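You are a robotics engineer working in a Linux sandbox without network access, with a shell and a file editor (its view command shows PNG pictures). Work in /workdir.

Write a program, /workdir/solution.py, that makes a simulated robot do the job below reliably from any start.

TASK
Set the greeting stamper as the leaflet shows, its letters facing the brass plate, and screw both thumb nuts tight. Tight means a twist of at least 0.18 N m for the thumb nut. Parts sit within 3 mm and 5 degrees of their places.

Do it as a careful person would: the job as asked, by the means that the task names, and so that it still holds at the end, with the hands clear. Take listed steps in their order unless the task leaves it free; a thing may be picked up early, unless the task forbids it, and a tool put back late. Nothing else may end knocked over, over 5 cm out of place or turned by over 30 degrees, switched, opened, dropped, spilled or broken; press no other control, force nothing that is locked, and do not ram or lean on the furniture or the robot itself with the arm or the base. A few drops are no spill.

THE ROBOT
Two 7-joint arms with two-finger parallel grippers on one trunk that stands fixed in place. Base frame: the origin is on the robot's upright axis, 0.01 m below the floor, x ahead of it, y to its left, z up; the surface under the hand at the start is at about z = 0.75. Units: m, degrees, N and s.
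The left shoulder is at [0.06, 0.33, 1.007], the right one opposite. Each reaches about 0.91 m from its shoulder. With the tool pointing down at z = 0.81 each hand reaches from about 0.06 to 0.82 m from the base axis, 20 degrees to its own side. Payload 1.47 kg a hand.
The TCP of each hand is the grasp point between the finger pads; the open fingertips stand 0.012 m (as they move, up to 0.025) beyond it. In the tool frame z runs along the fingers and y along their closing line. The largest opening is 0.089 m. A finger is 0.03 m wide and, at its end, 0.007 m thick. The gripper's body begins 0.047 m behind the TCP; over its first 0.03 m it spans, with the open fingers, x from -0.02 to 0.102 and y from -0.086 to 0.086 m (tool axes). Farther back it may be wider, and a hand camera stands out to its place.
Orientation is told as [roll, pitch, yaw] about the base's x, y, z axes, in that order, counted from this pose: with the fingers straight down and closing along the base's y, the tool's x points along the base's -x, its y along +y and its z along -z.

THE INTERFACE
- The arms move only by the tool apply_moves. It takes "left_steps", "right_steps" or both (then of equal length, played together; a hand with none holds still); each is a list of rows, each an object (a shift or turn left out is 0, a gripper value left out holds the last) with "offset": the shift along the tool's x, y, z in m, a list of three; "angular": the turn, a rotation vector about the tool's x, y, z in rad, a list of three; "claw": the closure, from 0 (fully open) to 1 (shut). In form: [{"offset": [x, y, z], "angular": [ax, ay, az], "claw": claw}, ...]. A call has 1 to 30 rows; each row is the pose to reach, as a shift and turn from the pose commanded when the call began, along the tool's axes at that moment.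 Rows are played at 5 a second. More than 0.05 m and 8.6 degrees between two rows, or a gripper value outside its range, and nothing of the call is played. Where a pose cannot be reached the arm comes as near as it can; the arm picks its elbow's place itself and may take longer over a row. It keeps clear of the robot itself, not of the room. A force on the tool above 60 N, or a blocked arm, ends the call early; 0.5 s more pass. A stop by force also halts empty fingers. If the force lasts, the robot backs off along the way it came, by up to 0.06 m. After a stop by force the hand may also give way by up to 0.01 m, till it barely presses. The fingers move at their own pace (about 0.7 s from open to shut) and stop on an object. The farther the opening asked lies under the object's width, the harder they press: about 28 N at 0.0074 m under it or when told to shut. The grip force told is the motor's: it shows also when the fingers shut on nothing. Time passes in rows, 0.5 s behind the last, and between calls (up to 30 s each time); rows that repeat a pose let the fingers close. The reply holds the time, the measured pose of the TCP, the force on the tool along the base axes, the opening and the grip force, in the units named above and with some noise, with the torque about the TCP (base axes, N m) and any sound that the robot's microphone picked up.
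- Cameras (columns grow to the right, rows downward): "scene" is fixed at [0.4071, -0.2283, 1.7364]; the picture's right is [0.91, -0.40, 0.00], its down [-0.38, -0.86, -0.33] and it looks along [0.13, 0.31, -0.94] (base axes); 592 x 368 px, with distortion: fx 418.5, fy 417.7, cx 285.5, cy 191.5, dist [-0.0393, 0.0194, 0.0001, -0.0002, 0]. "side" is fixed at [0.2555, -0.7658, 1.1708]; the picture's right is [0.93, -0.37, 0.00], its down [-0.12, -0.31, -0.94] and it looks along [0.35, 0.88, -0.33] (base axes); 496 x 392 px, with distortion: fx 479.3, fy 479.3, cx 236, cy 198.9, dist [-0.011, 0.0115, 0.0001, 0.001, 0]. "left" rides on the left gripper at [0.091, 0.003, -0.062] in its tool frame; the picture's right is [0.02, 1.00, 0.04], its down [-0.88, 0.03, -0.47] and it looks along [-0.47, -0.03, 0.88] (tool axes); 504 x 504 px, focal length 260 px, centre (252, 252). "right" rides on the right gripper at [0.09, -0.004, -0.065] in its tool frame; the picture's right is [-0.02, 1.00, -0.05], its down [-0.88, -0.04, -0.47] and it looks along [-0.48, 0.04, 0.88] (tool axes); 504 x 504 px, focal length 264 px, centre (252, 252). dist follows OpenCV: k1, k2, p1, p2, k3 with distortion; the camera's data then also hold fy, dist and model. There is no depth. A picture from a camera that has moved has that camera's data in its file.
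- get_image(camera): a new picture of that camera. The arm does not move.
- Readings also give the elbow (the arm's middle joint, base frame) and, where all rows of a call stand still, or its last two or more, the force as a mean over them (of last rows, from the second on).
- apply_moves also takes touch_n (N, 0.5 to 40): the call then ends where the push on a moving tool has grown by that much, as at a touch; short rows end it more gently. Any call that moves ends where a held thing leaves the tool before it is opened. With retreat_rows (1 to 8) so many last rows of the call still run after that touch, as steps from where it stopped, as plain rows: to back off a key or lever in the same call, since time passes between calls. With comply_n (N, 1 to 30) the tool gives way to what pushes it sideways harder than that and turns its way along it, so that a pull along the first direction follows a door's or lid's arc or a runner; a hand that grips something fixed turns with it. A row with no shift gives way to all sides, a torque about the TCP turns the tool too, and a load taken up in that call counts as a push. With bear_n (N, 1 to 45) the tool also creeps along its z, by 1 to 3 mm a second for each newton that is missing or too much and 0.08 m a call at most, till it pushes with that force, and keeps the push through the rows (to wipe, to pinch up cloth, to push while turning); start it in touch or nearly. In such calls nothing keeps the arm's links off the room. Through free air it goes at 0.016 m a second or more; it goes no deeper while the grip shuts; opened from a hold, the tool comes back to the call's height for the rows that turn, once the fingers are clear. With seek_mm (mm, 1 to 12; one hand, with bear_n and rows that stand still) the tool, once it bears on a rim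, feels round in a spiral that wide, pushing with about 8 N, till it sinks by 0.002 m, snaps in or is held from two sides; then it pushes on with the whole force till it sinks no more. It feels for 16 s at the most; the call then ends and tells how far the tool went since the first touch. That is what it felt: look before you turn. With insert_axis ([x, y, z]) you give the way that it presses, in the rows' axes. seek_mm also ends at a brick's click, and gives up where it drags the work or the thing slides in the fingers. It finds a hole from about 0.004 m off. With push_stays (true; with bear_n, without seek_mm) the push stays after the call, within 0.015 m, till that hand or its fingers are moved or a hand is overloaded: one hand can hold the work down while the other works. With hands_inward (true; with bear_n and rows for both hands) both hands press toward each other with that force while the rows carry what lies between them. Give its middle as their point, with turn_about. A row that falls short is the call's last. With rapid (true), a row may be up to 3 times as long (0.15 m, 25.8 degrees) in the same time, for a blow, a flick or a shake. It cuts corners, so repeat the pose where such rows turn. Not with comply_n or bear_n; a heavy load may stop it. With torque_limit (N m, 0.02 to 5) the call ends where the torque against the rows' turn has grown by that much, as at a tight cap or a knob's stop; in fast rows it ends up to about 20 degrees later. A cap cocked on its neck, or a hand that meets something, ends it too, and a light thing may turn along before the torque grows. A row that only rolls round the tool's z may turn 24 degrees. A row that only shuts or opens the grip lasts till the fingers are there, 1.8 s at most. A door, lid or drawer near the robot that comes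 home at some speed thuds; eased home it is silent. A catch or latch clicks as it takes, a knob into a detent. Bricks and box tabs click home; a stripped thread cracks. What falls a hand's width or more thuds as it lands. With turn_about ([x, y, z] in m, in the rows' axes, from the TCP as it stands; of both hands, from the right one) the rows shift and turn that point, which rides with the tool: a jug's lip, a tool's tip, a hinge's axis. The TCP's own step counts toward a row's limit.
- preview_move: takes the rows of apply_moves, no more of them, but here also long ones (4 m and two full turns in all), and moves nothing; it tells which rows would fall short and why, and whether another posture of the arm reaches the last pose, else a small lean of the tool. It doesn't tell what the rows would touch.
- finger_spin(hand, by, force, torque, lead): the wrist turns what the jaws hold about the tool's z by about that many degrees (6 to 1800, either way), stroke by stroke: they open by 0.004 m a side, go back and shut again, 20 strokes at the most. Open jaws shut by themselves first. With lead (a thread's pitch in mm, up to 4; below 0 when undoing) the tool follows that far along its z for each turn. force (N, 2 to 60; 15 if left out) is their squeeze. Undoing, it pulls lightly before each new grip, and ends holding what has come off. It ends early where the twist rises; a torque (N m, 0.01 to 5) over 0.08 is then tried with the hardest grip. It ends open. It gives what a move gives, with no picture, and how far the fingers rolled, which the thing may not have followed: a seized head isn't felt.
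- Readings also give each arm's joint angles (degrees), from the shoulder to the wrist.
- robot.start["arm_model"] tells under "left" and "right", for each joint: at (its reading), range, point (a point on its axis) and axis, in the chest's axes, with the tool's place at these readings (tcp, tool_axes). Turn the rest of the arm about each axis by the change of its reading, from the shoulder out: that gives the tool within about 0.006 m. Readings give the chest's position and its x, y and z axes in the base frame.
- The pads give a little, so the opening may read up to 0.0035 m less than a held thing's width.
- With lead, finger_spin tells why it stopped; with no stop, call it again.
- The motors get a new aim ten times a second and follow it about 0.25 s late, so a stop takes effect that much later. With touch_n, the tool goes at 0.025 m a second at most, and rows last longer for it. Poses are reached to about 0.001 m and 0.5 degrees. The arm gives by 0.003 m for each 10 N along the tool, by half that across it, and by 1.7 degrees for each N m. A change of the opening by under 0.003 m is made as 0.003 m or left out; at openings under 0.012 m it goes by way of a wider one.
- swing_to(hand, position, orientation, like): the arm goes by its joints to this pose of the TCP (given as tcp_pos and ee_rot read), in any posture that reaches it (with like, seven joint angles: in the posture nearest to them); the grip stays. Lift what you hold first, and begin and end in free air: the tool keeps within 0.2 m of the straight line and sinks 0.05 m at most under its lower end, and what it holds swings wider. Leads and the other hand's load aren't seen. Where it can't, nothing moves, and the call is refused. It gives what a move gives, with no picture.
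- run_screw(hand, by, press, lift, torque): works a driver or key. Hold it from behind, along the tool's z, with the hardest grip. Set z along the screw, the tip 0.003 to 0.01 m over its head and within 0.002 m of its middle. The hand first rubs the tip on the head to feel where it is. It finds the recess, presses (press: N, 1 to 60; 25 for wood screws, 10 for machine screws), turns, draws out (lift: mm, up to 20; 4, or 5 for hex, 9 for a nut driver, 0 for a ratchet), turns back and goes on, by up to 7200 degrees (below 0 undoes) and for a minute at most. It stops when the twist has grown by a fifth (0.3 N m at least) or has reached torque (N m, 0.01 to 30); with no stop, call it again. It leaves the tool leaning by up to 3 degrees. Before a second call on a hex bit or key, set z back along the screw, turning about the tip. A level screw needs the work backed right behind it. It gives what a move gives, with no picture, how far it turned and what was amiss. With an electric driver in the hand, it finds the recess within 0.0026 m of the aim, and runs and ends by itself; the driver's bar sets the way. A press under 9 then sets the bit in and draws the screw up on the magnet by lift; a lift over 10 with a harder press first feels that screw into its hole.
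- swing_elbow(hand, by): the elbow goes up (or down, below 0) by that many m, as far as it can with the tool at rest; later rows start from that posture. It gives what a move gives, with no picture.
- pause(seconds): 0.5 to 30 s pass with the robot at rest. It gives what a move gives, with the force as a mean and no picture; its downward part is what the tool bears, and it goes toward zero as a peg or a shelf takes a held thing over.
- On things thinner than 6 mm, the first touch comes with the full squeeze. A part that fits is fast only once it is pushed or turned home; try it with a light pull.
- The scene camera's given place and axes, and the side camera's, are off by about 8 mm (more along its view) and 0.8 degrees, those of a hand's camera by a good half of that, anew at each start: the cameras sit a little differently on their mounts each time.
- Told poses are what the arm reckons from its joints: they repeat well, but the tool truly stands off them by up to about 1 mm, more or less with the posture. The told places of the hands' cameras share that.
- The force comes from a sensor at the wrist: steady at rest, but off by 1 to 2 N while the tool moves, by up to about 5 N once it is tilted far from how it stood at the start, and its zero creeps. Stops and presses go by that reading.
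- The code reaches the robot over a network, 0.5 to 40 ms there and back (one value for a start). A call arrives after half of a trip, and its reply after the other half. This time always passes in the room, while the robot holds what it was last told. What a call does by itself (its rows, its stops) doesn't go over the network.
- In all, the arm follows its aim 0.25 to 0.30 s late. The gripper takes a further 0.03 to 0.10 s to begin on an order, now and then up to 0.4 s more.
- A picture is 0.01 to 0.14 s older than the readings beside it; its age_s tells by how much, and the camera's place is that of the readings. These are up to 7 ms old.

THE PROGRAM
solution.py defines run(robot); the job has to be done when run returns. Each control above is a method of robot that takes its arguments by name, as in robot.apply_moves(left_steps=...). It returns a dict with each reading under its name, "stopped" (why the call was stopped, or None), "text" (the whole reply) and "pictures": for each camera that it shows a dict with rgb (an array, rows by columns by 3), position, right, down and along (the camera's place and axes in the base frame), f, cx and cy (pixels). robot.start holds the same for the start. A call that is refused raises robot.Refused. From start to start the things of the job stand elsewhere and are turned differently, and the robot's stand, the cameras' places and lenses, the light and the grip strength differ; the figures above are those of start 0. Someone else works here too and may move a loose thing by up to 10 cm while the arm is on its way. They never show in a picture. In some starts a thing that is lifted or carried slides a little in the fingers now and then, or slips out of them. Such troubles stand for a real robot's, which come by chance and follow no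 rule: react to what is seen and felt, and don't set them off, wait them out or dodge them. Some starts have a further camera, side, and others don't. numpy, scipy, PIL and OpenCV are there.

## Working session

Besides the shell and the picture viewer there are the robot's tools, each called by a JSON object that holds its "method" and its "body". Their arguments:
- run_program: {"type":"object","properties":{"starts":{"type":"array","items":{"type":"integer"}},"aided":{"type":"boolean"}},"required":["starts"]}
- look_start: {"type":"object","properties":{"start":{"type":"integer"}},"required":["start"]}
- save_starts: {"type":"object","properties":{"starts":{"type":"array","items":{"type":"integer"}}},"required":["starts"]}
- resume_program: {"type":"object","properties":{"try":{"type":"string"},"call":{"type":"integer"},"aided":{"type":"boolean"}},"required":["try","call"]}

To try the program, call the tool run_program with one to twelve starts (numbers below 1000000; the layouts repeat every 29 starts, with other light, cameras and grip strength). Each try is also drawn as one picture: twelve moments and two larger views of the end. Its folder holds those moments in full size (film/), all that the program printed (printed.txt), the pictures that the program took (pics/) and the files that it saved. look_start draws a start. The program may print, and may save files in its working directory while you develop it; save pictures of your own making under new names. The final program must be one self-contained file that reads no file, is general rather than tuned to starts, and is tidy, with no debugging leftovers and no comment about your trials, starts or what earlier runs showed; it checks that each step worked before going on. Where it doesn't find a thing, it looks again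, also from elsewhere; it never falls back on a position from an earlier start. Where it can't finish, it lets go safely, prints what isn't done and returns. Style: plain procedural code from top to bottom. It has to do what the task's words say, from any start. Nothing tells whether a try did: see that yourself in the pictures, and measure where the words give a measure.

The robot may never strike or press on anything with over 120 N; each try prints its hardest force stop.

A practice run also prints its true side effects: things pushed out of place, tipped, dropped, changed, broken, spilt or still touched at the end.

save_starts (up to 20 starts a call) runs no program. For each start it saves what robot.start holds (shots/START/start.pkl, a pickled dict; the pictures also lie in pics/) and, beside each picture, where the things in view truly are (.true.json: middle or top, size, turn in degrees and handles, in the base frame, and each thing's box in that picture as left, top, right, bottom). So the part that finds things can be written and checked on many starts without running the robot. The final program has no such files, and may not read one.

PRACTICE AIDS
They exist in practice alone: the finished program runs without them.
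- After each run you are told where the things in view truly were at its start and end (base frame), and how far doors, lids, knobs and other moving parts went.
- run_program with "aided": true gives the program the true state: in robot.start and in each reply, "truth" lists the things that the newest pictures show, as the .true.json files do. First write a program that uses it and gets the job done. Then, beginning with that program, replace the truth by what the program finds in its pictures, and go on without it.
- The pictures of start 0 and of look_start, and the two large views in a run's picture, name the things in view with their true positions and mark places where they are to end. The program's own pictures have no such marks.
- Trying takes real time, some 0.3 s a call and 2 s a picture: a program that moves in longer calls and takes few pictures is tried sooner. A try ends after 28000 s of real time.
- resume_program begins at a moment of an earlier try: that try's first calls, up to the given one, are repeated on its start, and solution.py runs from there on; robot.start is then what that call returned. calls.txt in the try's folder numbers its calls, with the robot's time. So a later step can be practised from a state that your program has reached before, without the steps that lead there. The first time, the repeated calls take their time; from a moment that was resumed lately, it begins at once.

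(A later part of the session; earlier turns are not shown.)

```bash
cd /workdir && cat src/p1.py src/p3.py
```

```text
"""Assemble the greeting stamper: five type blocks, the cover and two thumb nuts.

Lengths are in mm and angles in degrees, except at the robot's interface.
Poses are 4x4 matrices in the base frame. All that is known is kept in the dict `job`.
"""
import functools
import itertools

import cv2
import numpy as np
from numpy.linalg import inv, norm
from scipy.spatial.transform import Rotation

SIDE = {"left": 1, "right": -1}
OTHER = {"left": "right", "right": "left"}
DOWN = np.diag([-1.0, 1.0, -1.0, 1.0])
UP = np.array([0.0, 0.0, 1.0])


# ---------------------------------------------------------------- geometry

def nudge(values):
    """Pose(s) from shift and rotation vector, given as the last axis of six values."""
    values = np.asarray(values, float)
    rows = values.reshape(-1, 6)
    poses = np.tile(np.eye(4), (len(rows), 1, 1))
    poses[:, :3, :3] = Rotation.from_rotvec(rows[:, 3:], degrees=True).as_matrix()
    poses[:, :3, 3] = rows[:, :3]
    return poses.reshape(values.shape[:-1] + (4, 4))


def shift(x=0.0, y=0.0, z=0.0):
    pose = np.eye(4)
    pose[:3, 3] = x, y, z
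    return pose


def turn(x=0.0, y=0.0, z=0.0):
    return nudge([0, 0, 0, x, y, z])


def moved_to(pose, position):
    return shift(*(position - pose[:3, 3])) @ pose


def apply(pose, points):
    return np.asarray(points, float) @ pose[:3, :3].T + pose[:3, 3]


def rotation_vector(pose):
    return Rotation.from_matrix(pose[:3, :3]).as_rotvec(degrees=True)


def apart(first, second):
    """Distance and angle between two poses."""
    between = inv(first) @ second
    return norm(between[:3, 3]), norm(rotation_vector(between))


def unit(vector):
    return vector / np.maximum(norm(vector, axis=-1, keepdims=True), 1e-9)


def bearing(vector):
    return np.degrees(np.arctan2(vector[1], vector[0]))


def wrap(angle, period=360):
    return (angle + period / 2) % period - period / 2


def lean_of(axis):
    """The rotation vector that tips the vertical over into this axis."""
    angle = np.degrees(np.arccos(np.clip(axis[2], -1, 1)))
    return unit(np.array([-axis[1], axis[0], 0.0])) * angle


def lean_and_yaw(pose):
    lean = lean_of(pose[:3, 2])
    return lean, bearing((turn(*-lean) @ pose)[:3, 0])


def box(x, y, z, rounded=False):
    """A solid from its three extents: (pose, half sizes, is it an upright cylinder)."""
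    extents = np.array([x, y, z], float)
    return shift(*extents.mean(1)), np.ptp(extents, axis=1) / 2, rounded


def cylinder(x, radius, z):
    return box((x - radius, x + radius), (-radius, radius), z, True)


def clearance(points, solids):
    """The least distance from the points to the solids, below zero inside one."""
    least = np.inf
    middle = points.mean(0)
    extent = norm(points - middle, axis=1).max()
    for pose, half, rounded in solids:
        if norm(pose[:3, 3] - middle) - norm(half) - extent > min(least, 40):
            continue
        local = (points - pose[:3, 3]) @ pose[:3, :3]
        over = np.abs(local) - half
        if rounded:
            over = np.c_[np.hypot(local[:, 0], local[:, 1]) - half[0], over[:, 2]]
        least = min(least, (norm(np.maximum(over, 0), axis=1) + np.minimum(over.max(1), 0)).min())
    return min(least, 40)


def hidden(eye, points, solids, margin):
    """Which points the solids, grown by the margin, hide from the eye, or from each of a column of eyes."""
    covered = np.zeros(np.shape(points - eye)[:-1], bool)
    for pose, half, rounded in solids:
        origin = (eye - pose[:3, 3]) @ pose[:3, :3]
        rays = (points - pose[:3, 3]) @ pose[:3, :3] - origin
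        enter, leave = 0.0, 1.0
        with np.errstate(all="ignore"):
            for axis in range(3):
                middle, width = -origin[..., axis] / rays[..., axis], (half[axis] + margin) / np.abs(rays[..., axis])
                enter, leave = np.fmax(enter, middle - width), np.fmin(leave, middle + width)
            if rounded:
                a, b, c = ((u * v)[..., :2].sum(-1) for u, v in ((rays, rays), (rays, origin), (origin, origin)))
                root = np.sqrt(b * b - a * (c - (half[0] + margin) ** 2))
                enter, leave = np.maximum(enter, (-b - root) / a), np.minimum(leave, (root - b) / a)
        covered |= enter < leave
    return covered


# ---------------------------------------------------------------- shapes of the parts and the hand
# An edge sample is a point and its direction. The parts' sizes are multiplied by job["scale"].
# The brass plate and the blocks' front letters lie on each part's -y side.
# A loose part's first solid is its head, by which it is gripped, and the second its body.

def line(start, end, count, trim=0.12):
    start, end = np.array(start, float), np.array(end, float)
    points = start + (end - start) * np.linspace(trim, 1 - trim, count)[:, None]
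    return np.c_[points, np.tile(unit(end - start), (count, 1))]


def rectangle(x, length, width, z, counts, trims=(0.14, 0.14)):
    corners = [(x + a * length / 2, b * width / 2, z) for a, b in ((-1, -1), (1, -1), (1, 1), (-1, 1))]
    return np.vstack([line(corners[i], corners[(i + 1) % 4], counts[i % 2], trims[i % 2]) for i in range(4)])


def uprights(length, width, z, count):
    return np.vstack([line((a * length / 2, b * width / 2, z[0]), (a * length / 2, b * width / 2, z[1]), count)
                      for a in (-1, 1) for b in (-1, 1)])


def circle(x, radius, z, count):
    a = np.arange(count) * 2 * np.pi / count
    return np.c_[x + radius * np.cos(a), radius * np.sin(a), 0 * a + z, -np.sin(a), np.cos(a), 0 * a]


POCKETS = (-48, -24, 0, 24, 48)
STUDS = (-78, 78)
FRAME_TOP, BLOCK_TOP, STUD_TOP = 15.5, 30, 50
BLOCK_SEAT, COVER_SEAT, NUT_SEAT, THREAD_START = 1.3, 31.8, 42.1, 47.6
HEAD_MIDDLE = 22.5
HEAD_HALF = np.array([10.8, 13.8, 7.5])

SHAPES = {
    "frame": {
        "solids": [box((-94, 94), (-23, 23), (0, FRAME_TOP))] + [cylinder(x, 3, (0, STUD_TOP)) for x in STUDS],
        "edges": np.vstack([rectangle(0, 187.7, 45.73, FRAME_TOP, (44, 12), (0.04, 0.14)),
                            rectangle(0, 187.7, 46.1, 4.5, (0, 8))]
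                           + [line((a * 34, b * 23.05, 4.5), (a * 86, b * 23.05, 4.5), 14, 0)
                              for a in (-1, 1) for b in (-1, 1)]
                           + [rectangle(x, 18.72, 22.65, FRAME_TOP, (5, 6)) for x in POCKETS]
                           + [circle(x * 1.002, 2, 49.7, 10) for x in STUDS]),
        "barrels": [(x, 3.1, heights, count) for x in STUDS for heights, count in (((17, 44), 8), ((43.5, 48), 4))]},
    "block": {
        "solids": [box((-10.8, 10.8), (-13.8, 13.8), (15, BLOCK_TOP)), box((-9, 9), (-11, 11), (0, 15))],
        "edges": np.vstack([rectangle(0, 21.5, 27.6, 30.35, (9, 11)), rectangle(0, 21.9, 28, 15.3, (9, 11)),
                            rectangle(0, 18.2, 22.1, 3.3, (6, 8)),
                            uprights(21.6, 27.7, (15, BLOCK_TOP), 6), uprights(18.2, 22.1, (3, 15), 5)]),
        "barrels": []},
    "cover": {
        "solids": [cylinder(0, 15, (39, 50)), box((-94, 94), (-14, 14), (0, 10)), cylinder(0, 11, (10, 56))],
        "edges": np.vstack([rectangle(0, 187.65, 27.9, z, (36, 8), (0.04, 0.2)) for z in (0.1, 10)]
                           + [circle(x, 3.2, 10, 14) for x in STUDS] + [circle(0, 14.9, 50, 24)]),
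        "barrels": [(0, 14.9, (41, 50), 4)]},
    "nut": {
        "solids": [cylinder(0, 12.9, (4.6, 12)), cylinder(0, 7, (0, 12.9))],
        "edges": np.vstack([circle(0, 12.75, 4.55, 30), circle(0, 12.1, 12.95, 36), circle(0, 2.9, 12.9, 16),
                            circle(0, 7, 0, 16), circle(0, 3.2, 0.25, 16)]),
        "barrels": [(0, 12.85, (5, 12), 4)]},
}

# Outline of one finger in the tool frame, fully open and shut.
FINGER_EDGES = {
    "open": np.vstack([line((-14.45, 44.43, -22), (-14.45, 44.43, 6), 24, 0),
                       line((-10.5, 44.29, 10.53), (10.5, 44.29, 10.53), 16, 0),
                       line((15.12, 46.5, 10.53), (15.12, 49.8, 10.53), 5, 0),
                       line((15.85, 51.35, -4), (15.85, 51.35, 7.5), 10, 0)]),
    "shut": np.vstack([line((15.07, 2.2, 22.66), (15.07, 5.2, 22.66), 5, 0),
                       line((15.97, 5.98, 6), (15.97, 5.98, 21), 10, 0),
                       line((10.22, 8, 10.52), (10.22, 11, 10.52), 5, 0),
                       line((8.13, 12.92, -12), (8.13, 12.92, 5), 12, 0)]),
}
FULL_OPENING = 88.8


def kind_of(name):
    """Parts are named like "frame", "red block" or "first nut"."""
    return name.split()[-1]


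def solids_of(job, name, pose):
    scale = job["scale"]
    return [(pose @ shift(*place[:3, 3] * scale), half * scale, rounded)
            for place, half, rounded in SHAPES[kind_of(name)]["solids"]]


def other_solids(job, *left_out):
    return [solid for name, pose in job["parts"].items() if name not in left_out
            for solid in solids_of(job, name, pose)]


def put(job, name, pose):
    """Note a part's pose. The frame stands level, and what is fitted to it goes with it."""
    if name == "frame":
        pose = shift(*pose[:3, 3]) @ turn(z=bearing(pose[:3, 0]))
        job["parts"].update({other: pose @ seat for other, seat in job["fitted"].items()})
    job["parts"][name] = pose


def fingertip(opening):
    """How far the fingertips stand beyond the TCP at this opening."""
    return np.sqrt(55 ** 2 - (opening / 2 - 8.95) ** 2) - 30.2


def hand_solids(opening):
    """Fingers, links and body in the tool frame."""
    inner, tip = opening / 2, fingertip(opening)
    solids = [box((-38, 38), (-56, 56), (-150, -47))]
    for side in (-1, 1):
        solids += [box((-15.2, 15.2), (side * inner, side * (inner + 7)), (tip - 14, tip)),
                   box((-16, 16), (side * inner, side * (inner + 13)), (tip - 48, tip - 14)),
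                   box((-19, 19), (side * (inner - 3), side * (inner + 24)), (-50, tip - 46)),
                   box((-12, 12), (side * inner, side * (inner * 0.6 + 60)), (-80, tip - 60))]
    return solids


def surface_points(solids, spacing):
    clouds = []
    for pose, half, rounded in solids:
        step = spacing * max(1, half.min() / 10)
        grid = np.array(list(itertools.product(*[np.linspace(-1, 1, int(2 * h / step) + 2) for h in half])))
        grid = grid[np.abs(grid).max(1) == 1]
        if rounded:
            grid[:, :2] /= np.maximum(norm(grid[:, :2], axis=1, keepdims=True), 1)
        clouds.append(apply(pose, grid * half))
    return np.vstack(clouds)


@functools.cache
def gripper_points(opening):
    plug, bracket = box((-66, -38), (-28, 28), (-120, -70)), box((38, 85), (-10, 10), (-120, -85))
    return surface_points(hand_solids(opening) + [plug, bracket, cylinder(0, 45, (-290, -150))], 9)


CAMERA_POINTS = surface_points([box((-15, 15), (-15, 15), (-28, 2))], 9)


def hand_points(job, hand, opening):
    """Points all over the hand and its camera, in the tool frame."""
    return np.vstack([gripper_points(round(opening)), apply(job["camera"][hand], CAMERA_POINTS)])


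def held_by(job, hand):
    return job["held"][hand][0] if hand in job["held"] else None


def laden_points(job, hand):
    """Points all over the hand as it is now and over what it holds, in the tool frame."""
    load = [surface_points(solids_of(job, *job["held"][hand]), 9)] if hand in job["held"] else []
    return np.vstack([hand_points(job, hand, opening_of(job, hand))] + load)


# ---------------------------------------------------------------- pictures and edge fitting

def told_camera(picture):
    pose = shift(*np.array(picture["position"]) * 1000)
    axes = np.array([picture["right"], picture["down"], picture["along"]]).T
    pose[:3, :3] = Rotation.from_matrix(axes).as_matrix()
    return pose


def make_view(job, hand, picture):
    smooth = cv2.GaussianBlur(np.asarray(picture["rgb"], np.float32), (0, 0), 0.7)
    return {"hand": hand, "tool": told_camera(picture) @ inv(job["told_camera"][hand]),
            "opening": opening_of(job, hand), "image": smooth,
            "focal": picture["f"], "centre": np.array([picture["cx"], picture["cy"]]) - 0.5}


def take_view(job, hand):
    job["reply"] = job["robot"].pause(seconds=0.5)
    return make_view(job, hand, job["robot"].get_image(camera=hand)["pictures"][hand])


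def camera_of(job, view):
    return view["tool"] @ job["camera"][view["hand"]]


def to_pixels(view, points):
    """Pixels of points given in the camera's own frame."""
    return points[..., :2] / np.maximum(points[..., 2:], 1) * view["focal"] + view["centre"]


def project(job, view, points):
    return to_pixels(view, apply(inv(camera_of(job, view)), points))


def on_plane(job, view, pixel, height):
    """Where the ray through a pixel meets the level plane at this height."""
    camera = camera_of(job, view)
    ray = camera[:3, :3] @ np.r_[(pixel - view["centre"]) / view["focal"], 1]
    return camera[:3, 3] + ray * (height - camera[2, 3]) / min(ray[2], -1e-3)


def lookup(image, pixels):
    """The image's values at a two-dimensional array of pixels."""
    pixels = pixels.astype(np.float32)
    return cv2.remap(image, pixels[..., 0], pixels[..., 1], cv2.INTER_LINEAR, borderMode=cv2.BORDER_REPLICATE)


def in_sight(job, view, points, solids=(), margin=1.5):
    """Which points lie in the picture, hidden neither by the hand nor by the solids."""
    pixels = project(job, view, points)
    inside = (pixels.min(1) > 5) & (pixels < np.array(view["image"].shape[1::-1]) - 6).all(1)
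    hand = [(view["tool"] @ pose, half, rounded) for pose, half, rounded in hand_solids(view["opening"])]
    inside[inside] = ~hidden(camera_of(job, view)[:3, 3], points[inside], hand + list(solids), margin)
    return inside


def visible_edges(job, view, name, pose):
    """The part's edge samples, at nominal size, that this view shows. Fitted parts' count as the frame's."""
    shape, job = SHAPES[kind_of(name)], dict(job, parts=dict(job["parts"]))
    put(job, name, pose)
    eye = apply(inv(pose), camera_of(job, view)[:3, 3]) / job["scale"]
    samples = [shape["edges"]]
    for x, radius, (low, high), count in shape["barrels"]:
        for side in (-1, 1):
            a = np.arctan2(eye[1], eye[0] - x) + side * np.arccos(min(1, radius / np.hypot(eye[0] - x, eye[1])))
            foot = (x + radius * np.cos(a), radius * np.sin(a))
            samples.append(line(foot + (low,), foot + (high,), count))
    samples = np.vstack(samples)
    samples = samples[~hidden(eye, samples[:, :3], shape["solids"], -0.3)]
    margin = 0 if any(name == held for held, _ in job["held"].values()) else 1.5
    samples = samples[in_sight(job, view, apply(pose, samples[:, :3] * job["scale"]), other_solids(job, name), margin)]
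    for other, seat in job["fitted"].items():
        if name == "frame" and kind_of(other) != "nut":
            riding = visible_edges(job, view, other, pose @ seat)
            samples = np.vstack([samples, riding + np.r_[seat[:3, 3] / job["scale"], 0, 0, 0]])
    return samples


def trace(view, samples, poses):
    """Pixels and unit tangents of edge samples, for a stack of poses in the camera's frame."""
    rotations = np.swapaxes(poses[:, :3, :3], 1, 2)
    points = samples[:, :3] @ rotations + poses[:, None, :3, 3]
    pixels = to_pixels(view, points)
    return pixels, unit(to_pixels(view, points + samples[:, 3:] @ rotations) - pixels)


def nearest_edges(view, pixels, tangents, reach):
    """Search across each sample for an edge. Returns its pixel, the normal and whether there is one."""
    normals = tangents[:, ::-1] * [1, -1]
    steps = np.arange(-reach - 1, reach + 1.01, 0.5)
    across = pixels[:, None] + normals[:, None] * steps[:, None]
    profile = np.mean([lookup(view["image"], across + tangents[:, None] * t) for t in (-1, 0, 1)], 0)
    slope = norm(profile[:, 2:] - profile[:, :-2], axis=2)
    peaks = (slope[:, 1:-1] >= slope[:, 2:]) & (slope[:, 1:-1] >= slope[:, :-2])
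    best = np.argmax(np.sqrt(slope[:, 1:-1]) * peaks * np.exp(-0.6 * (steps[2:-2] / reach) ** 2), 1)
    index = np.arange(len(pixels))
    before, top, after = (slope[index, best + k] for k in range(3))
    offsets = steps[best + 2] + 0.25 * np.clip((before - after) / np.minimum(before - 2 * top + after, -1e-6), -1, 1)
    return pixels + normals * offsets[:, None], normals, peaks[index, best] & (top > 4.5)


def edge_clarity(image, pixels, tangents, span=1.5):
    """From -1 to 1, how clearly the image shows an edge along each tangent."""
    across, along = (norm(lookup(image, pixels + way) - lookup(image, pixels - way), axis=2)
                     for way in (tangents[..., ::-1] * [span, -span], tangents * span))
    return np.tanh((across - along) / 35)


def search_edges(sights, place, trials):
    """Of the trial parameters, those that put the samples on the clearest edges.

    `sights` lists (view, samples); `place` maps a stack of parameters to a stack of poses for each sight.
    """
    softened = [cv2.GaussianBlur(view["image"], (0, 0), 0.9) for view, _ in sights]
    scores = [sum(edge_clarity(image, *trace(view, samples, poses)).sum(1)
                  for (view, samples), image, poses in zip(sights, softened, place(batch)))
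              for batch in np.array_split(trials, 1 + len(trials) // 1500)]
    return trials[np.argmax(np.concatenate(scores))]


def fit_edges(sights, place, start, spread, reaches=(4, 3, 2, 1.5)):
    """Robust least squares on the edges, each parameter held to zero by its spread.

    Returns the parameters and the share of the samples that lie on an edge.
    """
    values, stiffness = np.array(start, float), 1 / np.maximum(spread, 1e-4) ** 2
    for reach in reaches:
        stack = values + np.vstack([np.zeros(len(values)), np.eye(len(values)) * 0.01])
        misses = []
        for (view, samples), poses in zip(sights, place(stack)):
            pixels, tangents = trace(view, samples, poses)
            edges, normals, found = nearest_edges(view, pixels[0], tangents[0], reach)
            misses.append(((pixels - edges) * normals).sum(2)[:, found])
        misses = np.hstack(misses)
        slopes, change = (misses[1:] - misses[0]) / 0.01, np.zeros(len(values))
        for _ in range(10):
            weighted = slopes / (1 + ((misses[0] + change @ slopes) / (0.35 * reach)) ** 2) ** 2
            change = -np.linalg.solve(weighted @ slopes.T + np.diag(stiffness),
                                      weighted @ misses[0] + stiffness * values)
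        values += change
    return values, np.sum(np.abs(misses[0] + change @ slopes) < 0.8) / sum(len(s) for _, s in sights)


def trial_grid(ranges, steps):
    axes = [np.linspace(-r, r, 2 * int(np.ceil(r / step)) + 1) for r, step in zip(ranges, steps)]
    return np.stack(np.meshgrid(*axes), -1).reshape(-1, len(axes))


def fit_part(job, views, name, pose, ranges, spread, axes=None):
    """Fit a part's pose to the views. Returns the pose and the share of its edges that were found.

    It is sought within `ranges` and refined within `spread`: six values each, along and about `axes`.
    What the search finds counts only if it fits clearly better than the pose as given.
    """
    axes = shift(*pose[:3, 3]) if axes is None else axes
    sized = inv(axes) @ pose @ np.diag([job["scale"]] * 3 + [1])

    def sighted(values):
        sights = [(view, visible_edges(job, view, name, axes @ nudge(values) @ inv(axes) @ pose)) for view in views]
        sights = [(view, samples) for view, samples in sights if len(samples) >= 15]
        cameras = [inv(camera_of(job, view)) @ axes for view, _ in sights]
        return sights, lambda stack: [camera @ nudge(stack) @ sized for camera in cameras]

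    def refined(values):
        sights, place = sighted(values)
        return fit_edges(sights, place, values, np.array(spread)) if sights else (values, 0.0)

    values, quality = refined(np.zeros(6))
    sights, place = sighted(np.zeros(6))
    if sights and any(ranges):
        step = min(norm(camera_of(job, view)[:3, 3] - pose[:3, 3]) / view["focal"] for view in views) * 2.5
        angle_step = np.degrees(step / (85 if kind_of(name) in ("frame", "cover") else 16))
        found, found_quality = refined(search_edges(sights, place, trial_grid(ranges, [step] * 3 + [angle_step] * 3)))
        if found_quality > quality + 0.03:
            values, quality = found, found_quality
    return axes @ nudge(values) @ inv(axes) @ pose, quality


def finger_sights(views):
    """The fingers' outlines, each in the mean of all the views with that opening."""
    sights = []
    for state, opening in (("open", FULL_OPENING), ("shut", 0)):
        alike = [view for view in views if abs(view["opening"] - opening) < 1]
        if alike:
            merged = dict(alike[0], image=np.mean([view["image"] for view in alike], 0))
            sights.append((merged, np.vstack([FINGER_EDGES[state], FINGER_EDGES[state] * [1, -1, 1, 1, -1, 1]])))
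    return sights


def calibrate_on_fingers(job, hand, views):
    """Find how the camera truly sits on the hand from where it sees the fingers."""
    sights, told = finger_sights(views), job["told_camera"][hand]

    def place(stack):
        return [inv(nudge(stack) @ told)] * len(sights)

    values = search_edges(sights, place, trial_grid((13, 13, 15, 0, 0, 0), [1.0] * 6))
    values, quality = fit_edges(sights, place, values, np.array([5, 5, 5, 0.8, 0.5, 0.8]))
    if quality > 0.6:
        job["camera"][hand], job["finger_sights"][hand] = nudge(values) @ told, sights
    return quality > 0.6
```

```bash
cd /workdir && cat src/p4.py
```

```text
# ---------------------------------------------------------------- finding things

# Hue range, least saturation and least brightness, in a picture balanced so that the board is grey 100.
PAINTS = {"red": (-22, 9, 0.42, 35), "orange": (11, 29, 0.56, 70), "green": (85, 165, 0.2, 20),
          "blue": (200, 243, 0.3, 25), "purple": (248, 305, 0.25, 25)}
BLOCKS = [colour + " block" for colour in PAINTS]
NUTS = ["first nut", "second nut"]
PLAN_STEP = 2.0
PLAN = np.stack(np.meshgrid(np.arange(240, 1000, PLAN_STEP), np.arange(-680, 680, PLAN_STEP)), -1)


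def hue_saturation_value(image, grey):
    hue, saturation, value = cv2.split(cv2.cvtColor((image * 100 / grey).astype(np.float32), cv2.COLOR_RGB2HSV))
    return (hue + 40) % 360 - 40, saturation, value


def paint_mask(image, grey, colour):
    hue, saturation, value = hue_saturation_value(image, grey)
    low, high, least_saturation, least_value = PAINTS[colour]
    return ((hue > low) & (hue < high) & (saturation > least_saturation) & (value > least_value)).astype(np.uint8)


def likeness(image, grey, name):
    """For each pixel, how much it looks like the part's head and like its body; about 0.35 is neutral."""
    hue, saturation, value = hue_saturation_value(image, grey)
    if name in BLOCKS:
        head = paint_mask(image, grey, name.split()[0])
        body = 0.35 - head
    elif name in NUTS:
        head = body = np.clip(1.6 - np.abs(hue - 41) / 9, 0, 1) * np.clip((saturation - 0.35) / 0.35, 0, 1.2)
    else:
        body = np.clip((saturation - 0.1) / 0.2, 0, 1) * (np.abs(hue - 22) < 25)
        head = body * np.clip((value - 70) / 55, 0, 1)
    return np.dstack([head, body]).astype(np.float32)


def resample(job, view, points):
    """The colours that a view shows at a grid of points, and where it shows them."""
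    coarse = points[::3, ::3]
    seen = in_sight(job, view, coarse.reshape(-1, 3), margin=3).reshape(coarse.shape[:2]).astype(np.uint8)
    seen = cv2.resize(seen, points.shape[1::-1], interpolation=cv2.INTER_NEAREST) > 0
    return lookup(view["image"], project(job, view, points)), seen


def plan_view(job, view, height):
    """The view redrawn as seen from straight above, for things this high above the board."""
    return resample(job, view, np.dstack([PLAN, np.full(PLAN.shape[:2], job["board_top"] + height)]))


def grey_of(job, view):
    """The colour that the grey board has in this view."""
    if "grey" not in view:
        colours, seen = plan_view(job, view, 0)
        if "board" in job:
            seen &= board_margin(job, PLAN) > 12
        colours = colours[seen]
        if len(colours) > 1500:
            warmth = colours[:, 0] / (colours[:, 2] + 1)
            colours = colours[warmth <= np.percentile(warmth, 85 if "board" in job else 25)]
            job["grey"][view["hand"]] = np.median(colours, 0)
        view["grey"] = job["grey"][view["hand"]]
    return view["grey"]


def board_margin(job, places):
    """How far places lie inside the board's edge; below zero outside it."""
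    pose, half = job["board"]
    return (half - np.abs((places[..., :2] - pose[:2, 3]) @ pose[:2, :2])).min(-1)


def before_leaflet(job, places):
    if "leaflet" not in job:
        return board_margin(job, places) > 0
    sheet = job["leaflet"]
    return (places[..., :2] - sheet[:2, 3]) @ sheet[:2, 1] < 0


def find_board(job, views):
    """The grey board, as a pose with x along it and y towards the leaflet, and its half sizes."""
    votes = np.zeros(PLAN.shape[:2])
    for view in views:
        colours, seen = plan_view(job, view, 0)
        _, saturation, value = hue_saturation_value(cv2.blur(colours, (3, 3)), grey_of(job, view))
        votes += seen * np.where((saturation < 0.15) & (value > 50) & (value < 150), 1, -1)
    mask = cv2.morphologyEx((votes > 0).astype(np.uint8), cv2.MORPH_OPEN, np.ones((9, 9)))
    outlines = cv2.findContours(mask, cv2.RETR_EXTERNAL, cv2.CHAIN_APPROX_NONE)[0]
    if not outlines:
        return False
    middle, size, angle = cv2.minAreaRect(max(outlines, key=cv2.contourArea))
    yaw = wrap(angle + 90 * (size[0] > size[1]), 180) - 90
    half = np.array([max(size), min(size)]) * PLAN_STEP / 2
    if not (300 < half[0] < 460 and 115 < half[1] < 185):
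        return False
    job["board"] = shift(*PLAN[0, 0] + np.array(middle) * PLAN_STEP) @ turn(z=yaw), half
    for view in views:
        del view["grey"]
    return True


def find_leaflet(job, views):
    """The sheet that leans back behind the board: origin at the middle of its foot, y up the page."""
    def sheet(stack):
        return job["board"][0] @ shift(0, job["board"][1][1] + 25, job["board_top"] - 4) @ nudge(stack) @ turn(55)

    rim = np.vstack([line((-210, 0, 0), (210, 0, 0), 20, 0.03), line((210, 0, 0), (210, 315, 0), 16, 0.03),
                     line((-210, 315, 0), (-210, 0, 0), 16, 0.03)])
    inward = np.cross(UP, rim[:, 3:])
    values, contrast = np.zeros(6), 0
    for ranges, step, band in (((48, 120, 10), 6, 7), ((8, 8, 2), 1.5, 3)):
        trials = values + trial_grid((ranges[1], ranges[0], 0, 0, 0, ranges[2]), [step] * 5 + [step / 4])
        poses, scores, count = sheet(trials), np.zeros(len(trials)), 1
        for view in views:
            seen = in_sight(job, view, apply(sheet(values), rim[:, :3]), margin=8)
            if seen.any():
                whiteness = cv2.blur((view["image"] / grey_of(job, view)).min(2), (3, 3))
                in_camera = inv(camera_of(job, view)) @ poses
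                inner, outer = (lookup(whiteness, trace(view, np.c_[rim[:, :3] + inward * side, inward][seen],
                                                        in_camera)[0]) for side in (band, -band))
                scores += np.clip(inner - outer, -0.8, 0.8).sum(1)
                count += seen.sum()
        values, contrast = trials[np.argmax(scores)], scores.max() / count
    if contrast > 0.2:
        job["leaflet"] = sheet(values)
    return contrast > 0.2


def update_furniture(job):
    top = job["board_top"]
    job["furniture"] = [box((200, 1300), (-900, 900), (0, top - 6))]
    if "board" in job:
        pose, half = job["board"]
        job["furniture"].append((pose @ shift(z=top - 50), np.r_[half + 5, 50], False))
    if "leaflet" in job:
        job["furniture"].append((job["leaflet"] @ shift(0, 158, -36), np.array([215, 163, 40]), False))


def template_matches(feature, seen, draw, size, yaws, count):
    """The best places of a drawn shape in a plan view, as (score, place, yaw)."""
    grid = np.stack(np.meshgrid(*[np.arange(-size, size + 0.1, PLAN_STEP)] * 2), -1)
    feature = np.where(seen, feature, 0).astype(np.float32)
    scores = []
    for yaw in yaws:
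        inside, around = draw(*np.abs(grid @ turn(z=yaw)[:2, :2]).transpose(2, 0, 1))
        around &= ~inside
        kernel = (inside / inside.sum() - around / around.sum()).astype(np.float32)
        unseen = cv2.filter2D((~seen).astype(np.float32), -1, np.abs(kernel))
        scores.append(cv2.filter2D(feature, -1, kernel) - 0.5 * unseen)
    best, best_yaw, matches = np.max(scores, 0), np.argmax(scores, 0), []
    for _ in range(count):
        cell = np.unravel_index(np.argmax(best), best.shape)
        matches.append((best[cell], PLAN[cell], yaws[best_yaw[cell]]))
        best[norm(PLAN - PLAN[cell], axis=2) < 25] = -1
    return matches


def paint_blobs(job, view, colour):
    """The convex outlines of the patches of a block's paint."""
    mask = paint_mask(view["image"], grey_of(job, view), colour)
    mask = cv2.morphologyEx(cv2.medianBlur(mask, 3), cv2.MORPH_CLOSE, np.ones((5, 5)))
    hulls = [cv2.convexHull(outline) for outline in cv2.findContours(mask, cv2.RETR_EXTERNAL, cv2.CHAIN_APPROX_SIMPLE)[0]]
    return [hull[:, 0].astype(np.float32) for hull in hulls if cv2.contourArea(hull) > 30]


def blob_middle(hull):
    moments = cv2.moments(hull)
    return np.array([moments["m10"], moments["m01"]]) / moments["m00"]


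def block_sightings(job, view, name):
    """Patches of the block's paint that have a block's size, as (score, place of the head, outline)."""
    sightings, camera = [], camera_of(job, view)
    for hull in paint_blobs(job, view, name.split()[0]):
        place = on_plane(job, view, blob_middle(hull), job["board_top"] + 18)
        ray = apply(inv(camera), place)
        area = cv2.contourArea(hull) * (ray[2] / view["focal"]) ** 2 * unit(ray)[2] / job["scale"] ** 2
        roundness = 4 * np.pi * cv2.contourArea(hull) / cv2.arcLength(hull, True) ** 2
        if 150 < area < 1500 and roundness > 0.55 and before_leaflet(job, place) and place[0] > PLAN[0, 0, 0]:
            sightings.append((roundness - 0.4 * abs(np.log(area / 720)), place, hull))
    return sightings


def sightings_of(job, view, name):
    """Where this view seems to show the part, as (score, rough pose)."""
    kind, scale, top = kind_of(name), job["scale"], job["board_top"]
    if kind == "block":
        return [(score, shift(*place[:2], top)) for score, place, _ in block_sightings(job, view, name)]
    colours, seen = plan_view(job, view, 11)
    alike = likeness(colours, grey_of(job, view), name)[..., 1]
    seen &= before_leaflet(job, PLAN)
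    if kind == "nut":
        matches = template_matches(alike, seen, lambda x, y: (np.hypot(x, y) < 13 * scale, np.hypot(x, y) < 21),
                                   22, [0], 4)
    else:
        margin = board_margin(job, PLAN)
        beside_board = seen & (np.abs(margin + 40) < 25)
        if beside_board.any():
            table = np.median(colours[beside_board], 0)
            alike *= (margin > 12) | (norm(colours - table, axis=2) > 0.25 * norm(table))
        half_width = 23 if kind == "frame" else 14

        def draw(x, y):
            x, y = x / scale, y / scale
            return ((x < 94) & (y < half_width) & ((kind == "cover") | (x > 58) | (y > 9)),
                    (x < 104) & (y < half_width + 10))

        matches = template_matches(alike, seen, draw, 116, np.arange(0, 180, 5), 2)
    return [(score, shift(*place, top) @ turn(z=yaw)) for score, place, yaw in matches if score > 0.12]


def likely_poses(job, views, name):
    """Rough poses of a part from several views, the best supported first, leaving out other parts' places."""
    sightings = sorted((found for view in views for found in sightings_of(job, view, name)), key=lambda s: -s[0])
    rivals = {"nut": NUTS + ["orange block"], "cover": ["frame"]}.get(kind_of(name), [])
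    taken = [job["parts"][other][:2, 3] for other in rivals if other != name and other in job["parts"]]
    groups = []
    for score, pose in sightings:
        near = [group for group in groups if apart(group[1], pose)[0] < 25]
        if near:
            near[0][0] += 0.3 * score ** 2
        elif all(norm(pose[:2, 3] - place) > (45 if name == "cover" else 18) for place in taken):
            groups.append([score, pose])
    return [pose for _, pose in sorted(groups, key=lambda group: -group[0])]


def look_from(job, hand, pose):
    """Go there and take a view. Returns a list of that view, empty if the way was blocked."""
    return [take_view(job, hand)] if travel(job, hand, pose) else []


def survey(job, hand):
    """Look over one side of the table from high up."""
    stations = ((500, 260, 40, -8), (640, 300, 35, 8), (640, 90, 32, 20), (500, 60, 32, -5))
    return [view for x, y, roll, lean in stations for view in
            look_from(job, hand, upright_tool(job, hand, (x, y * SIDE[hand], job["board_top"] + 250), roll, lean))]


def viewpoints(job, point, height, hands=SIDE):
    """A hand, and its free poses at this height over a point, by wrist roll. It leans if the point is far."""
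    hands = sorted(hands, key=lambda hand: norm(point - job["shoulder"][hand]))
    for hand, (extra, lean) in itertools.product(hands, itertools.product((0, 30, 60), (0, 10, 20, 30, 40))):
        points, solids = laden_points(job, hand), other_solids(job, held_by(job, hand)) + job["furniture"]
        poses = {roll: upright_tool(job, hand, point, roll, lean) @ shift(z=-height - extra)
                 for roll in range(40, 321, 20)}
        poses = {roll: pose for roll, pose in poses.items()
                 if reachable(job, hand, pose) and clearance(apply(pose, points), solids) > 14}
        if len(poses) > 7:
            return hand, poses
    return hands[0], {}


def views_around(job, point, height, hands=SIDE):
    """Yield the growing list of close views of a point, from up to three sides."""
    hand, poses = viewpoints(job, point, height, hands)
    rolls = (60, 180, 300) if job["reply"][hand + "_joint angles"][6] < 0 else (300, 180, 60)
    views = []
    for wanted in rolls if poses else ():
        views += look_from(job, hand, poses[min(poses, key=lambda roll: abs(roll - wanted))])
        if views:
            yield views


def view_facing(job, point, direction, height, hands=SIDE):
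    """A list of one view of a point, with the camera standing off in this direction."""
    hand, poses = viewpoints(job, point, height, hands)
    return look_from(job, hand, max(poses.values(), key=lambda pose: pose[:3, 0] @ direction)) if poses else []


def block_faces():
    """Patches on the faces of a block's head, as (does it bear a letter, outward normal, points)."""
    u, v = trial_grid((1, 1), (0.125, 0.125)).T
    one, height = np.ones(len(u)), HEAD_MIDDLE + 4.5 * v
    return ([(True, (0, 0, 1), np.c_[8 * u, 10.5 * v, BLOCK_TOP * one])]
            + [(side < 0, (0, side, 0), np.c_[8 * u, side * 14 * one, height]) for side in (-1, 1)]
            + [(False, (side, 0, 0), np.c_[side * 11 * one, 10 * u, height]) for side in (-1, 1)])


@functools.cache
def skin_of(kind):
    """Evenly spread points on a part's head and body, their outward normals and which of the two they lie on."""
    rows = []
    for piece, normal in itertools.product((0, 1), np.r_[np.eye(3), -np.eye(3)]):
        pose, half, rounded = SHAPES[kind]["solids"][piece]
        points = trial_grid((half - 2.5) * (normal == 0), np.maximum(half / 5, 6.3)) + normal * half
        normals = 0 * points + normal
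        if rounded:
            points[:, :2] = unit(points[:, :2]) * np.abs(points[:, :2]).max(1, keepdims=True)
            normals[:, :2] = unit(points[:, :2]) * (normal[2] == 0)
        rows.append(np.c_[apply(pose, points), normals, np.full(len(points), piece)])
    rows = np.vstack(rows)
    if kind == "block":
        rows = rows[rows[:, 2] > 3]  # Below this is the rubber, red on all blocks.
    return rows[:, :3], rows[:, 3:6], rows[:, 6].astype(int)


def pose_scores(job, view, name, poses, blur):
    """How well each of a stack of poses puts the part's edges on edges and its faces on their colours."""
    shape, (points, normals, pieces) = SHAPES[kind_of(name)], skin_of(kind_of(name))
    in_camera = inv(camera_of(job, view)) @ poses @ np.diag([job["scale"]] * 3 + [1])
    eyes, edges = inv(in_camera)[:, None, :3, 3], shape["edges"][::2]
    image, alike = (cv2.GaussianBlur(layer, (0, 0), blur)
                    for layer in (view["image"], likeness(view["image"], grey_of(job, view), name)))
< truncated lines 302-303 >
...  gain = lookup(alike, trace(view, np.c_[points, normals], in_camera)[0])[:, np.arange(len(points)), pieces] - 0.35
    area = np.maximum(unit(eyes[:, 0]) @ normals.T, 0) * ~hidden(eyes, points, shape["solids"][:2], -0.3)
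    return (clarity * ~hidden(eyes, edges[:, :3], shape["solids"][:2], -0.3)).sum(1) + (gain * area).sum(1)


def head_place(job, views, name, around, reach):
    """Where within this reach the views show a spot like the part's head, other parts aside, and how clearly."""
    grid = trial_grid((reach, reach, 40), (reach / 20, reach / 20, 5)) + [*around[:2], job["board_top"] + 38]
    votes = np.zeros(len(grid))
    for view in views:
        alike = likeness(view["image"], grey_of(job, view), name)[..., 0]
        size = (12 if name in BLOCKS else 8.5) * view["focal"] / norm(camera_of(job, view)[:3, 3] - around)
        spots = cv2.GaussianBlur(alike, (0, 0), size) - cv2.GaussianBlur(alike, (0, 0), 2 * size)
        votes += lookup(spots, project(job, view, grid)[None])[0] * in_sight(job, view, grid) / len(views)
    for other, pose in job["parts"].items():
        if other not in (name, "frame"):
            votes[norm(grid - middle_of(job, other, pose), axis=1) < 18] = 0
    return grid[np.argmax(votes)], votes.max()


def search_poses(job, views, name, middle, upright):
    """Likely poses of a part whose head is about at this middle, by rounds of trials round the best so far.

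    With `upright`, only poses on its foot or on its head are tried.
    """
    to_foot, chance = shift(*-middle_of(job, name, np.eye(4))), np.random.default_rng(0)
    outline = surface_points(solids_of(job, name, to_foot), 30)
    if upright:
        heads = np.array([shift(*middle[:2], height) @ turn(z=yaw) @ face for face in (np.eye(4), DOWN)
                          for height in (middle[2], job["board_top"] - apply(face, outline)[:, 2].min())
                          for yaw in range(0, 180, 5)])[:, None]
    else:
        turns = Rotation.random(20000, chance).as_rotvec(degrees=True)
        heads = shift(*middle) @ nudge(np.c_[0 * turns, turns])
        heights = heads[:, 2, :3] @ outline.T + middle[2] - job["board_top"]
        heads = heads[np.argsort(np.maximum(-heights.min(1), 9) + np.maximum(heights.max(1), 95))[:3000], None]
    freedom = np.r_[1, 1, 1, np.array([3, 1, 1] if name == "cover" else [3, 3, 3]) * (UP if upright else 1)]
    for kept, spread, blur in ((120, 3, 3), (60, 2, 3), (30, 1.4, 2), (16, 1, 1.5), (12, 0.6, 1.2), (8, 0, 1)):
        scores = sum(pose_scores(job, view, name, heads.reshape(-1, 4, 4) @ to_foot, blur) for view in views)
        scores = scores.reshape(heads.shape[:2])
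        best = np.argsort(-scores.max(1))[:kept // 2 if upright else kept]
        changes = chance.normal(0, spread, (len(best), 1440 // kept, 6)) * freedom
        changes[:, 0] = 0
        heads = heads[best, scores[best].argmax(1), None] @ nudge(changes)
    return heads[:, 0] @ to_foot


def lettering_misfit(job, views, name, pose):
    """How badly the block's lettered and plain faces and their paint agree with the views if it has this pose."""
    misfit, (low, high, _, _) = 0.0, PAINTS[name.split()[0]]
    for view, (lettered, normal, points) in itertools.product(views, block_faces()):
        eye, places = apply(inv(pose), camera_of(job, view)[:3, 3]) / job["scale"], apply(pose, points * job["scale"])
        seen = in_sight(job, view, places, other_solids(job, name))
        seen &= ~hidden(eye, points, SHAPES["block"]["solids"], -0.2)
        weight = (unit(eye - points.mean(0)) @ normal - 0.12) * seen.mean()
        if weight > 0.05:
            colours = lookup(view["image"], project(job, view, places[seen])[None])
            dark, pale = np.percentile((colours / grey_of(job, view)).min(2), (15, 88)) + 0.05
            hue, saturation, _ = hue_saturation_value(colours, grey_of(job, view))
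            strange = np.mean((saturation > 0.3) & ((hue < low - 4) | (hue > high + 4)))
            misfit += weight * (abs(lettered - np.clip(2 * (pale / dark - 1.25), 0, 1)) + 2 * strange)
    return misfit


def ground_gap(job, name, pose):
    """How far the part stands above the board or the table; below zero if it reaches into them."""
    return clearance(surface_points(solids_of(job, name, pose), 9), job["furniture"])


def sinking_misfit(job, name, pose):
    return 0.03 * max(-3 - ground_gap(job, name, pose), 0)


def hole_misfit(job, views, pose):
    """How far from dark the nut's hole looks against the face round it, if it has this pose."""
    ratios = [0.5]
    for view, (height, side) in itertools.product(views, ((0.5, -1), (12.5, 1))):
        if side * unit(camera_of(job, view)[:3, 3] - pose[:3, 3]) @ pose[:3, 2] > 0.3:
            rings = np.array([circle(0, radius, height, 16)[:, :3] for radius in (1.8, 5)]) * job["scale"]
            hole, face = lookup(view["image"], project(job, view, apply(pose, rings)))[..., 0].mean(1) + 1
            ratios.append(min(hole / face, 1))
    return np.mean(ratios)


def fit_either_way(job, views, name, pose):
    """Refine a pose and tell which way round the part is, as (merit, certainty, pose).

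    A block's outline is the same from behind, and a nut's nearly the same upside down.
    """
    def refined(start):
        return fit_part(job, views, name, start, [0] * 6, (2, 2, 2, 6, 6, 6), shift(*middle_of(job, name, start)))

    pose, quality = refined(pose)
    if name in BLOCKS:
        misfits = [lettering_misfit(job, views, name, pose @ turn(z=yaw)) for yaw in (0, 180)]
        return quality - 0.2 * min(misfits) / len(views), np.ptp(misfits), pose @ turn(z=180 * np.argmin(misfits))
    if name in NUTS:
        fits = [(pose, quality), refined(pose @ shift(z=17.5 * job["scale"]) @ DOWN)]
        merits = [quality + 0.3 * (0.6 - hole_misfit(job, views, pose)) for pose, quality in fits]
        return max(merits), 0.05 + 2 * np.ptp(merits), fits[np.argmax(merits)][0]
    return quality, 1.0, pose


def fit_any_pose(job, views, name, middle):
    """The part's pose; None if the views leave it in doubt. One that doesn't stand upright takes three views."""
    fits, all_round = [], len(views) > 2
    for upright in (True, False)[:1 + all_round]:
        fits += [fit_either_way(job, views, name, pose) for pose in search_poses(job, views, name, middle, upright)]
        merit, certainty, pose = max(fits, key=lambda fit: fit[0] - sinking_misfit(job, name, fit[2]))
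        merit -= sinking_misfit(job, name, pose)
        if merit > 0.7:
            break
    if (merit < 0.5 or certainty < 0.1) if all_round else (merit < 0.7 or certainty < 0.2):
        return None
    flat = resting_flat(job, name, pose)
    return flat if apart(flat, pose)[1] < (1.5 if name == "cover" else 5) else pose


def fit_standing(job, views, name, rough):
    """Fit a part that stands level on the board or on the table beside it. Returns the pose and its quality."""
    margin, yaw_range = board_margin(job, rough[:3, 3]), 0 if name in NUTS else 4
    floors = job["board_top"] + np.array([0] * int(margin > -15) + [-6] * int(margin < 10))
    poses = [shift(*rough[:2, 3], floor) @ turn(z=bearing(rough[:3, 0])) for floor in floors]
    return max((fit_part(job, views, name, pose, (10, 10, 0, 0, 0, yaw_range), (9, 9, 1, 0, 0, yaw_range))
                for pose in poses), key=lambda fit: fit[1])


def middle_of(job, name, pose):
    """The middle of the piece of a part that is gripped."""
    height = {"block": HEAD_MIDDLE, "nut": 8.5, "cover": 45, "frame": 9}[kind_of(name)]
    return apply(pose, (0, 0, height * job["scale"]))


def resting_flat(job, name, pose):
    """The pose turned about its middle until its most nearly upright axis is upright."""
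    axis = pose[:3, np.argmax(np.abs(pose[2, :3]))]
    middle = middle_of(job, name, pose)
    return shift(*middle) @ turn(*-lean_of(axis * np.sign(axis[2]))) @ shift(*-middle) @ pose


def examine(job, name, rough):
    """Look closely at where a part seems to be. If it is there, note its exact pose and return True."""
    known, middle = dict(job["parts"]), middle_of(job, name, rough)
    put(job, name, rough)
    for views in views_around(job, middle, {"frame": 110, "cover": 75}.get(name, 55)):
        standing, quality = (None, 0) if name in BLOCKS else fit_standing(job, views, name, rough)
        head, clarity = (None, 0) if name == "frame" or quality > 0.7 else head_place(job, views, name, middle, 44)
        if quality < 0.3 and clarity < 0.08:
            break
        if len(views) < 2:
            continue
        pose = fit_any_pose(job, views, name, head) if clarity >= 0.08 else None
        if pose is not None or quality > (0.55 if len(views) > 2 else 0.7):
            put(job, name, standing if pose is None else pose)
            job["examined"].add(name)
            return True
    job["parts"] = known
    return False


def note_loose_parts(job, views):
    """Bring the rough places of all parts that are not yet fitted up to date."""
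    for name in BLOCKS + ["cover"] + NUTS:
        if name not in job["fitted"]:
            poses = likely_poses(job, views, name)[:1]
            if poses and (name not in job["parts"] or apart(poses[0], job["parts"][name])[0] > 30):
                job["parts"][name] = poses[0]
                job["examined"].discard(name)


def locate(job, name):
    """Find a loose part exactly: where it was last seen, else round about there, else anywhere on the table."""
    if name in job["parts"]:
        if examine(job, name, job["parts"][name]):
            return True
        around = np.r_[job["parts"][name][:2, 3], job["board_top"]]
        for views in views_around(job, around, 190):
            if len(views) == 1:
                roughs = likely_poses(job, views, name)[:1]
            else:
                roughs = [shift(*head_place(job, views, name, around, 140)[0] - middle_of(job, name, np.eye(4)))]
            if any(examine(job, name, rough) for rough in roughs):
                return True
    for _ in range(2):
        views = survey(job, "left") + survey(job, "right")
        if any(examine(job, name, rough) for rough in likely_poses(job, views, name)[:4]):
            return True
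    return False


def plate_score(job, views, pose):
    """How much more the middle of the frame's -y side looks like brass than its ends do."""
    x, z = np.meshgrid(np.arange(-80, 81.0, 2), np.arange(5, 12.0))
    points = apply(pose, np.dstack([x, 0 * x - 23.5, z]) * job["scale"])
    view = max(views, key=lambda v: -unit(camera_of(job, v)[:3, 3] - pose[:3, 3]) @ pose[:3, 1])
    seen = in_sight(job, view, points.reshape(-1, 3), other_solids(job, "frame")).reshape(x.shape)
    colours = lookup(view["image"], project(job, view, points)) / grey_of(job, view)
    yellowness = (colours[..., 1] - colours[..., 2]) / (colours[..., 1] + 0.05)
    middle, ends = yellowness[seen & (np.abs(x) < 24)], yellowness[seen & (np.abs(x) > 38)]
    return np.median(middle) - np.median(ends) if min(len(middle), len(ends)) > 20 else 0.0


def calibrate_on_frame(job, hand, views, pose):
    """Fit the frame's pose, the parts' scale and the camera's seat together. Returns the pose, or None."""
    fingers, seat = job["finger_sights"][hand], job["camera"][hand]
    sights = [(view, visible_edges(job, view, "frame", pose)) for view in views]
    sights = [(view, samples) for view, samples in sights if len(samples) > 120]

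    def place(stack):
        from_tool = inv(nudge(stack[:, :6]) @ seat)
        frame = shift(*pose[:3, 3]) @ nudge(stack[:, 6:12]) @ moved_to(pose, np.zeros(3))
        frame[:, :3, :3] *= job["scale"] * (1 + stack[:, 12, None, None] / 100)
        return [from_tool @ inv(view["tool"]) @ frame for view, _ in sights] + [from_tool] * len(fingers)

    spread = np.array([0.2, 0.2, 0.2, 0.2, 0.6, 0.2, 5, 5, 9, 0.1, 0.1, 3, 5])
    values, quality = fit_edges(sights + fingers, place, np.zeros(13), spread, (3, 3, 2, 2, 1.5))
    if quality < 0.6 or len(sights) < 3:
        return None
    job["camera"][hand] = nudge(values[:6]) @ seat
    job["scale"] *= 1 + values[12] / 100
    return shift(*pose[:3, 3] + values[6:9]) @ turn(z=values[11]) @ moved_to(pose, np.zeros(3))


def size_up_frame(job, views, rough):
    """Find the frame's height and scale, both still unknown, from distant views. Returns pose, scale, quality."""
    sights = [(view, visible_edges(job, view, "frame", rough)) for view in views]
    sights = [(view, samples) for view, samples in sights if len(samples) > 120]
    if len(sights) < 2:
        return rough, 1.0, 0.0
    cameras = [inv(camera_of(job, view)) @ rough for view, _ in sights]

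    def place(stack):
        frame = nudge(stack[:, :6])
        frame[:, :3, :3] *= 1 + stack[:, 6, None, None] / 100
        return [camera @ frame for camera in cameras]

    trials = trial_grid((15, 12, 21, 0, 0, 4, 8), (3, 3, 3, 1, 1, 2, 4))
    values = search_edges([(view, samples[::3]) for view, samples in sights], place, trials)
    values, quality = fit_edges(sights, place, values, np.array([20, 20, 20, 0, 0, 5, 10]), (3, 2, 2, 1.5))
    return rough @ nudge(values[:6]), 1 + values[6] / 100, quality


def read_leaflet(job, view):
    """The blocks' names from left to right as steps 2 to 4 draw them, or None if that is not plain to see.

    Each step draws its new blocks in full colour, in one row, and those already set pale.
    """
    x, y = np.meshgrid(np.arange(-100, 200.0), np.arange(175, 245.0))
    colours, seen = resample(job, view, apply(job["leaflet"], np.dstack([x, y, 0 * x])))
    hue, saturation, _ = hue_saturation_value(colours, np.percentile(colours.reshape(-1, 3), 75, axis=0))
    found = []
    for colour, (low, high, least_saturation, _) in PAINTS.items():
        ink = cv2.blur(((hue > low) & (hue < high) & seen) * saturation ** 3, (20, 24))
        peak = ink >= 0.9 * ink.max()
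        if ink.max() < 0.15 * least_saturation ** 3:
            return None
        found.append((x[peak].mean(), y[peak].mean(), np.ptp(x[peak]), colour + " block"))
    across, heights, widths, order = zip(*sorted(found))
    return list(order) if min(np.diff(across)) > 12 and np.ptp(heights) < 15 and max(widths) < 20 else None


def leaflet_viewpoints(job):
    """Yield hands and poses that face the leaflet's upper row of pictures."""
    solids = other_solids(job) + job["furniture"]
    row = apply(job["leaflet"], (50, 235, 0))
    hands = sorted(SIDE, key=lambda hand: norm(row - job["shoulder"][hand]))
    for distance, lean, hand in itertools.product((280, 330, 380), (30, 42), hands):
        tool = upright_tool(job, hand, row, 35, lean)
        camera = tool @ job["camera"][hand]
        tool = shift(*row - camera[:3, 3] - distance * camera[:3, 2]) @ tool
        if reachable(job, hand, tool) and clearance(apply(tool, hand_points(job, hand, FULL_OPENING)), solids) > 30:
            yield hand, tool
```

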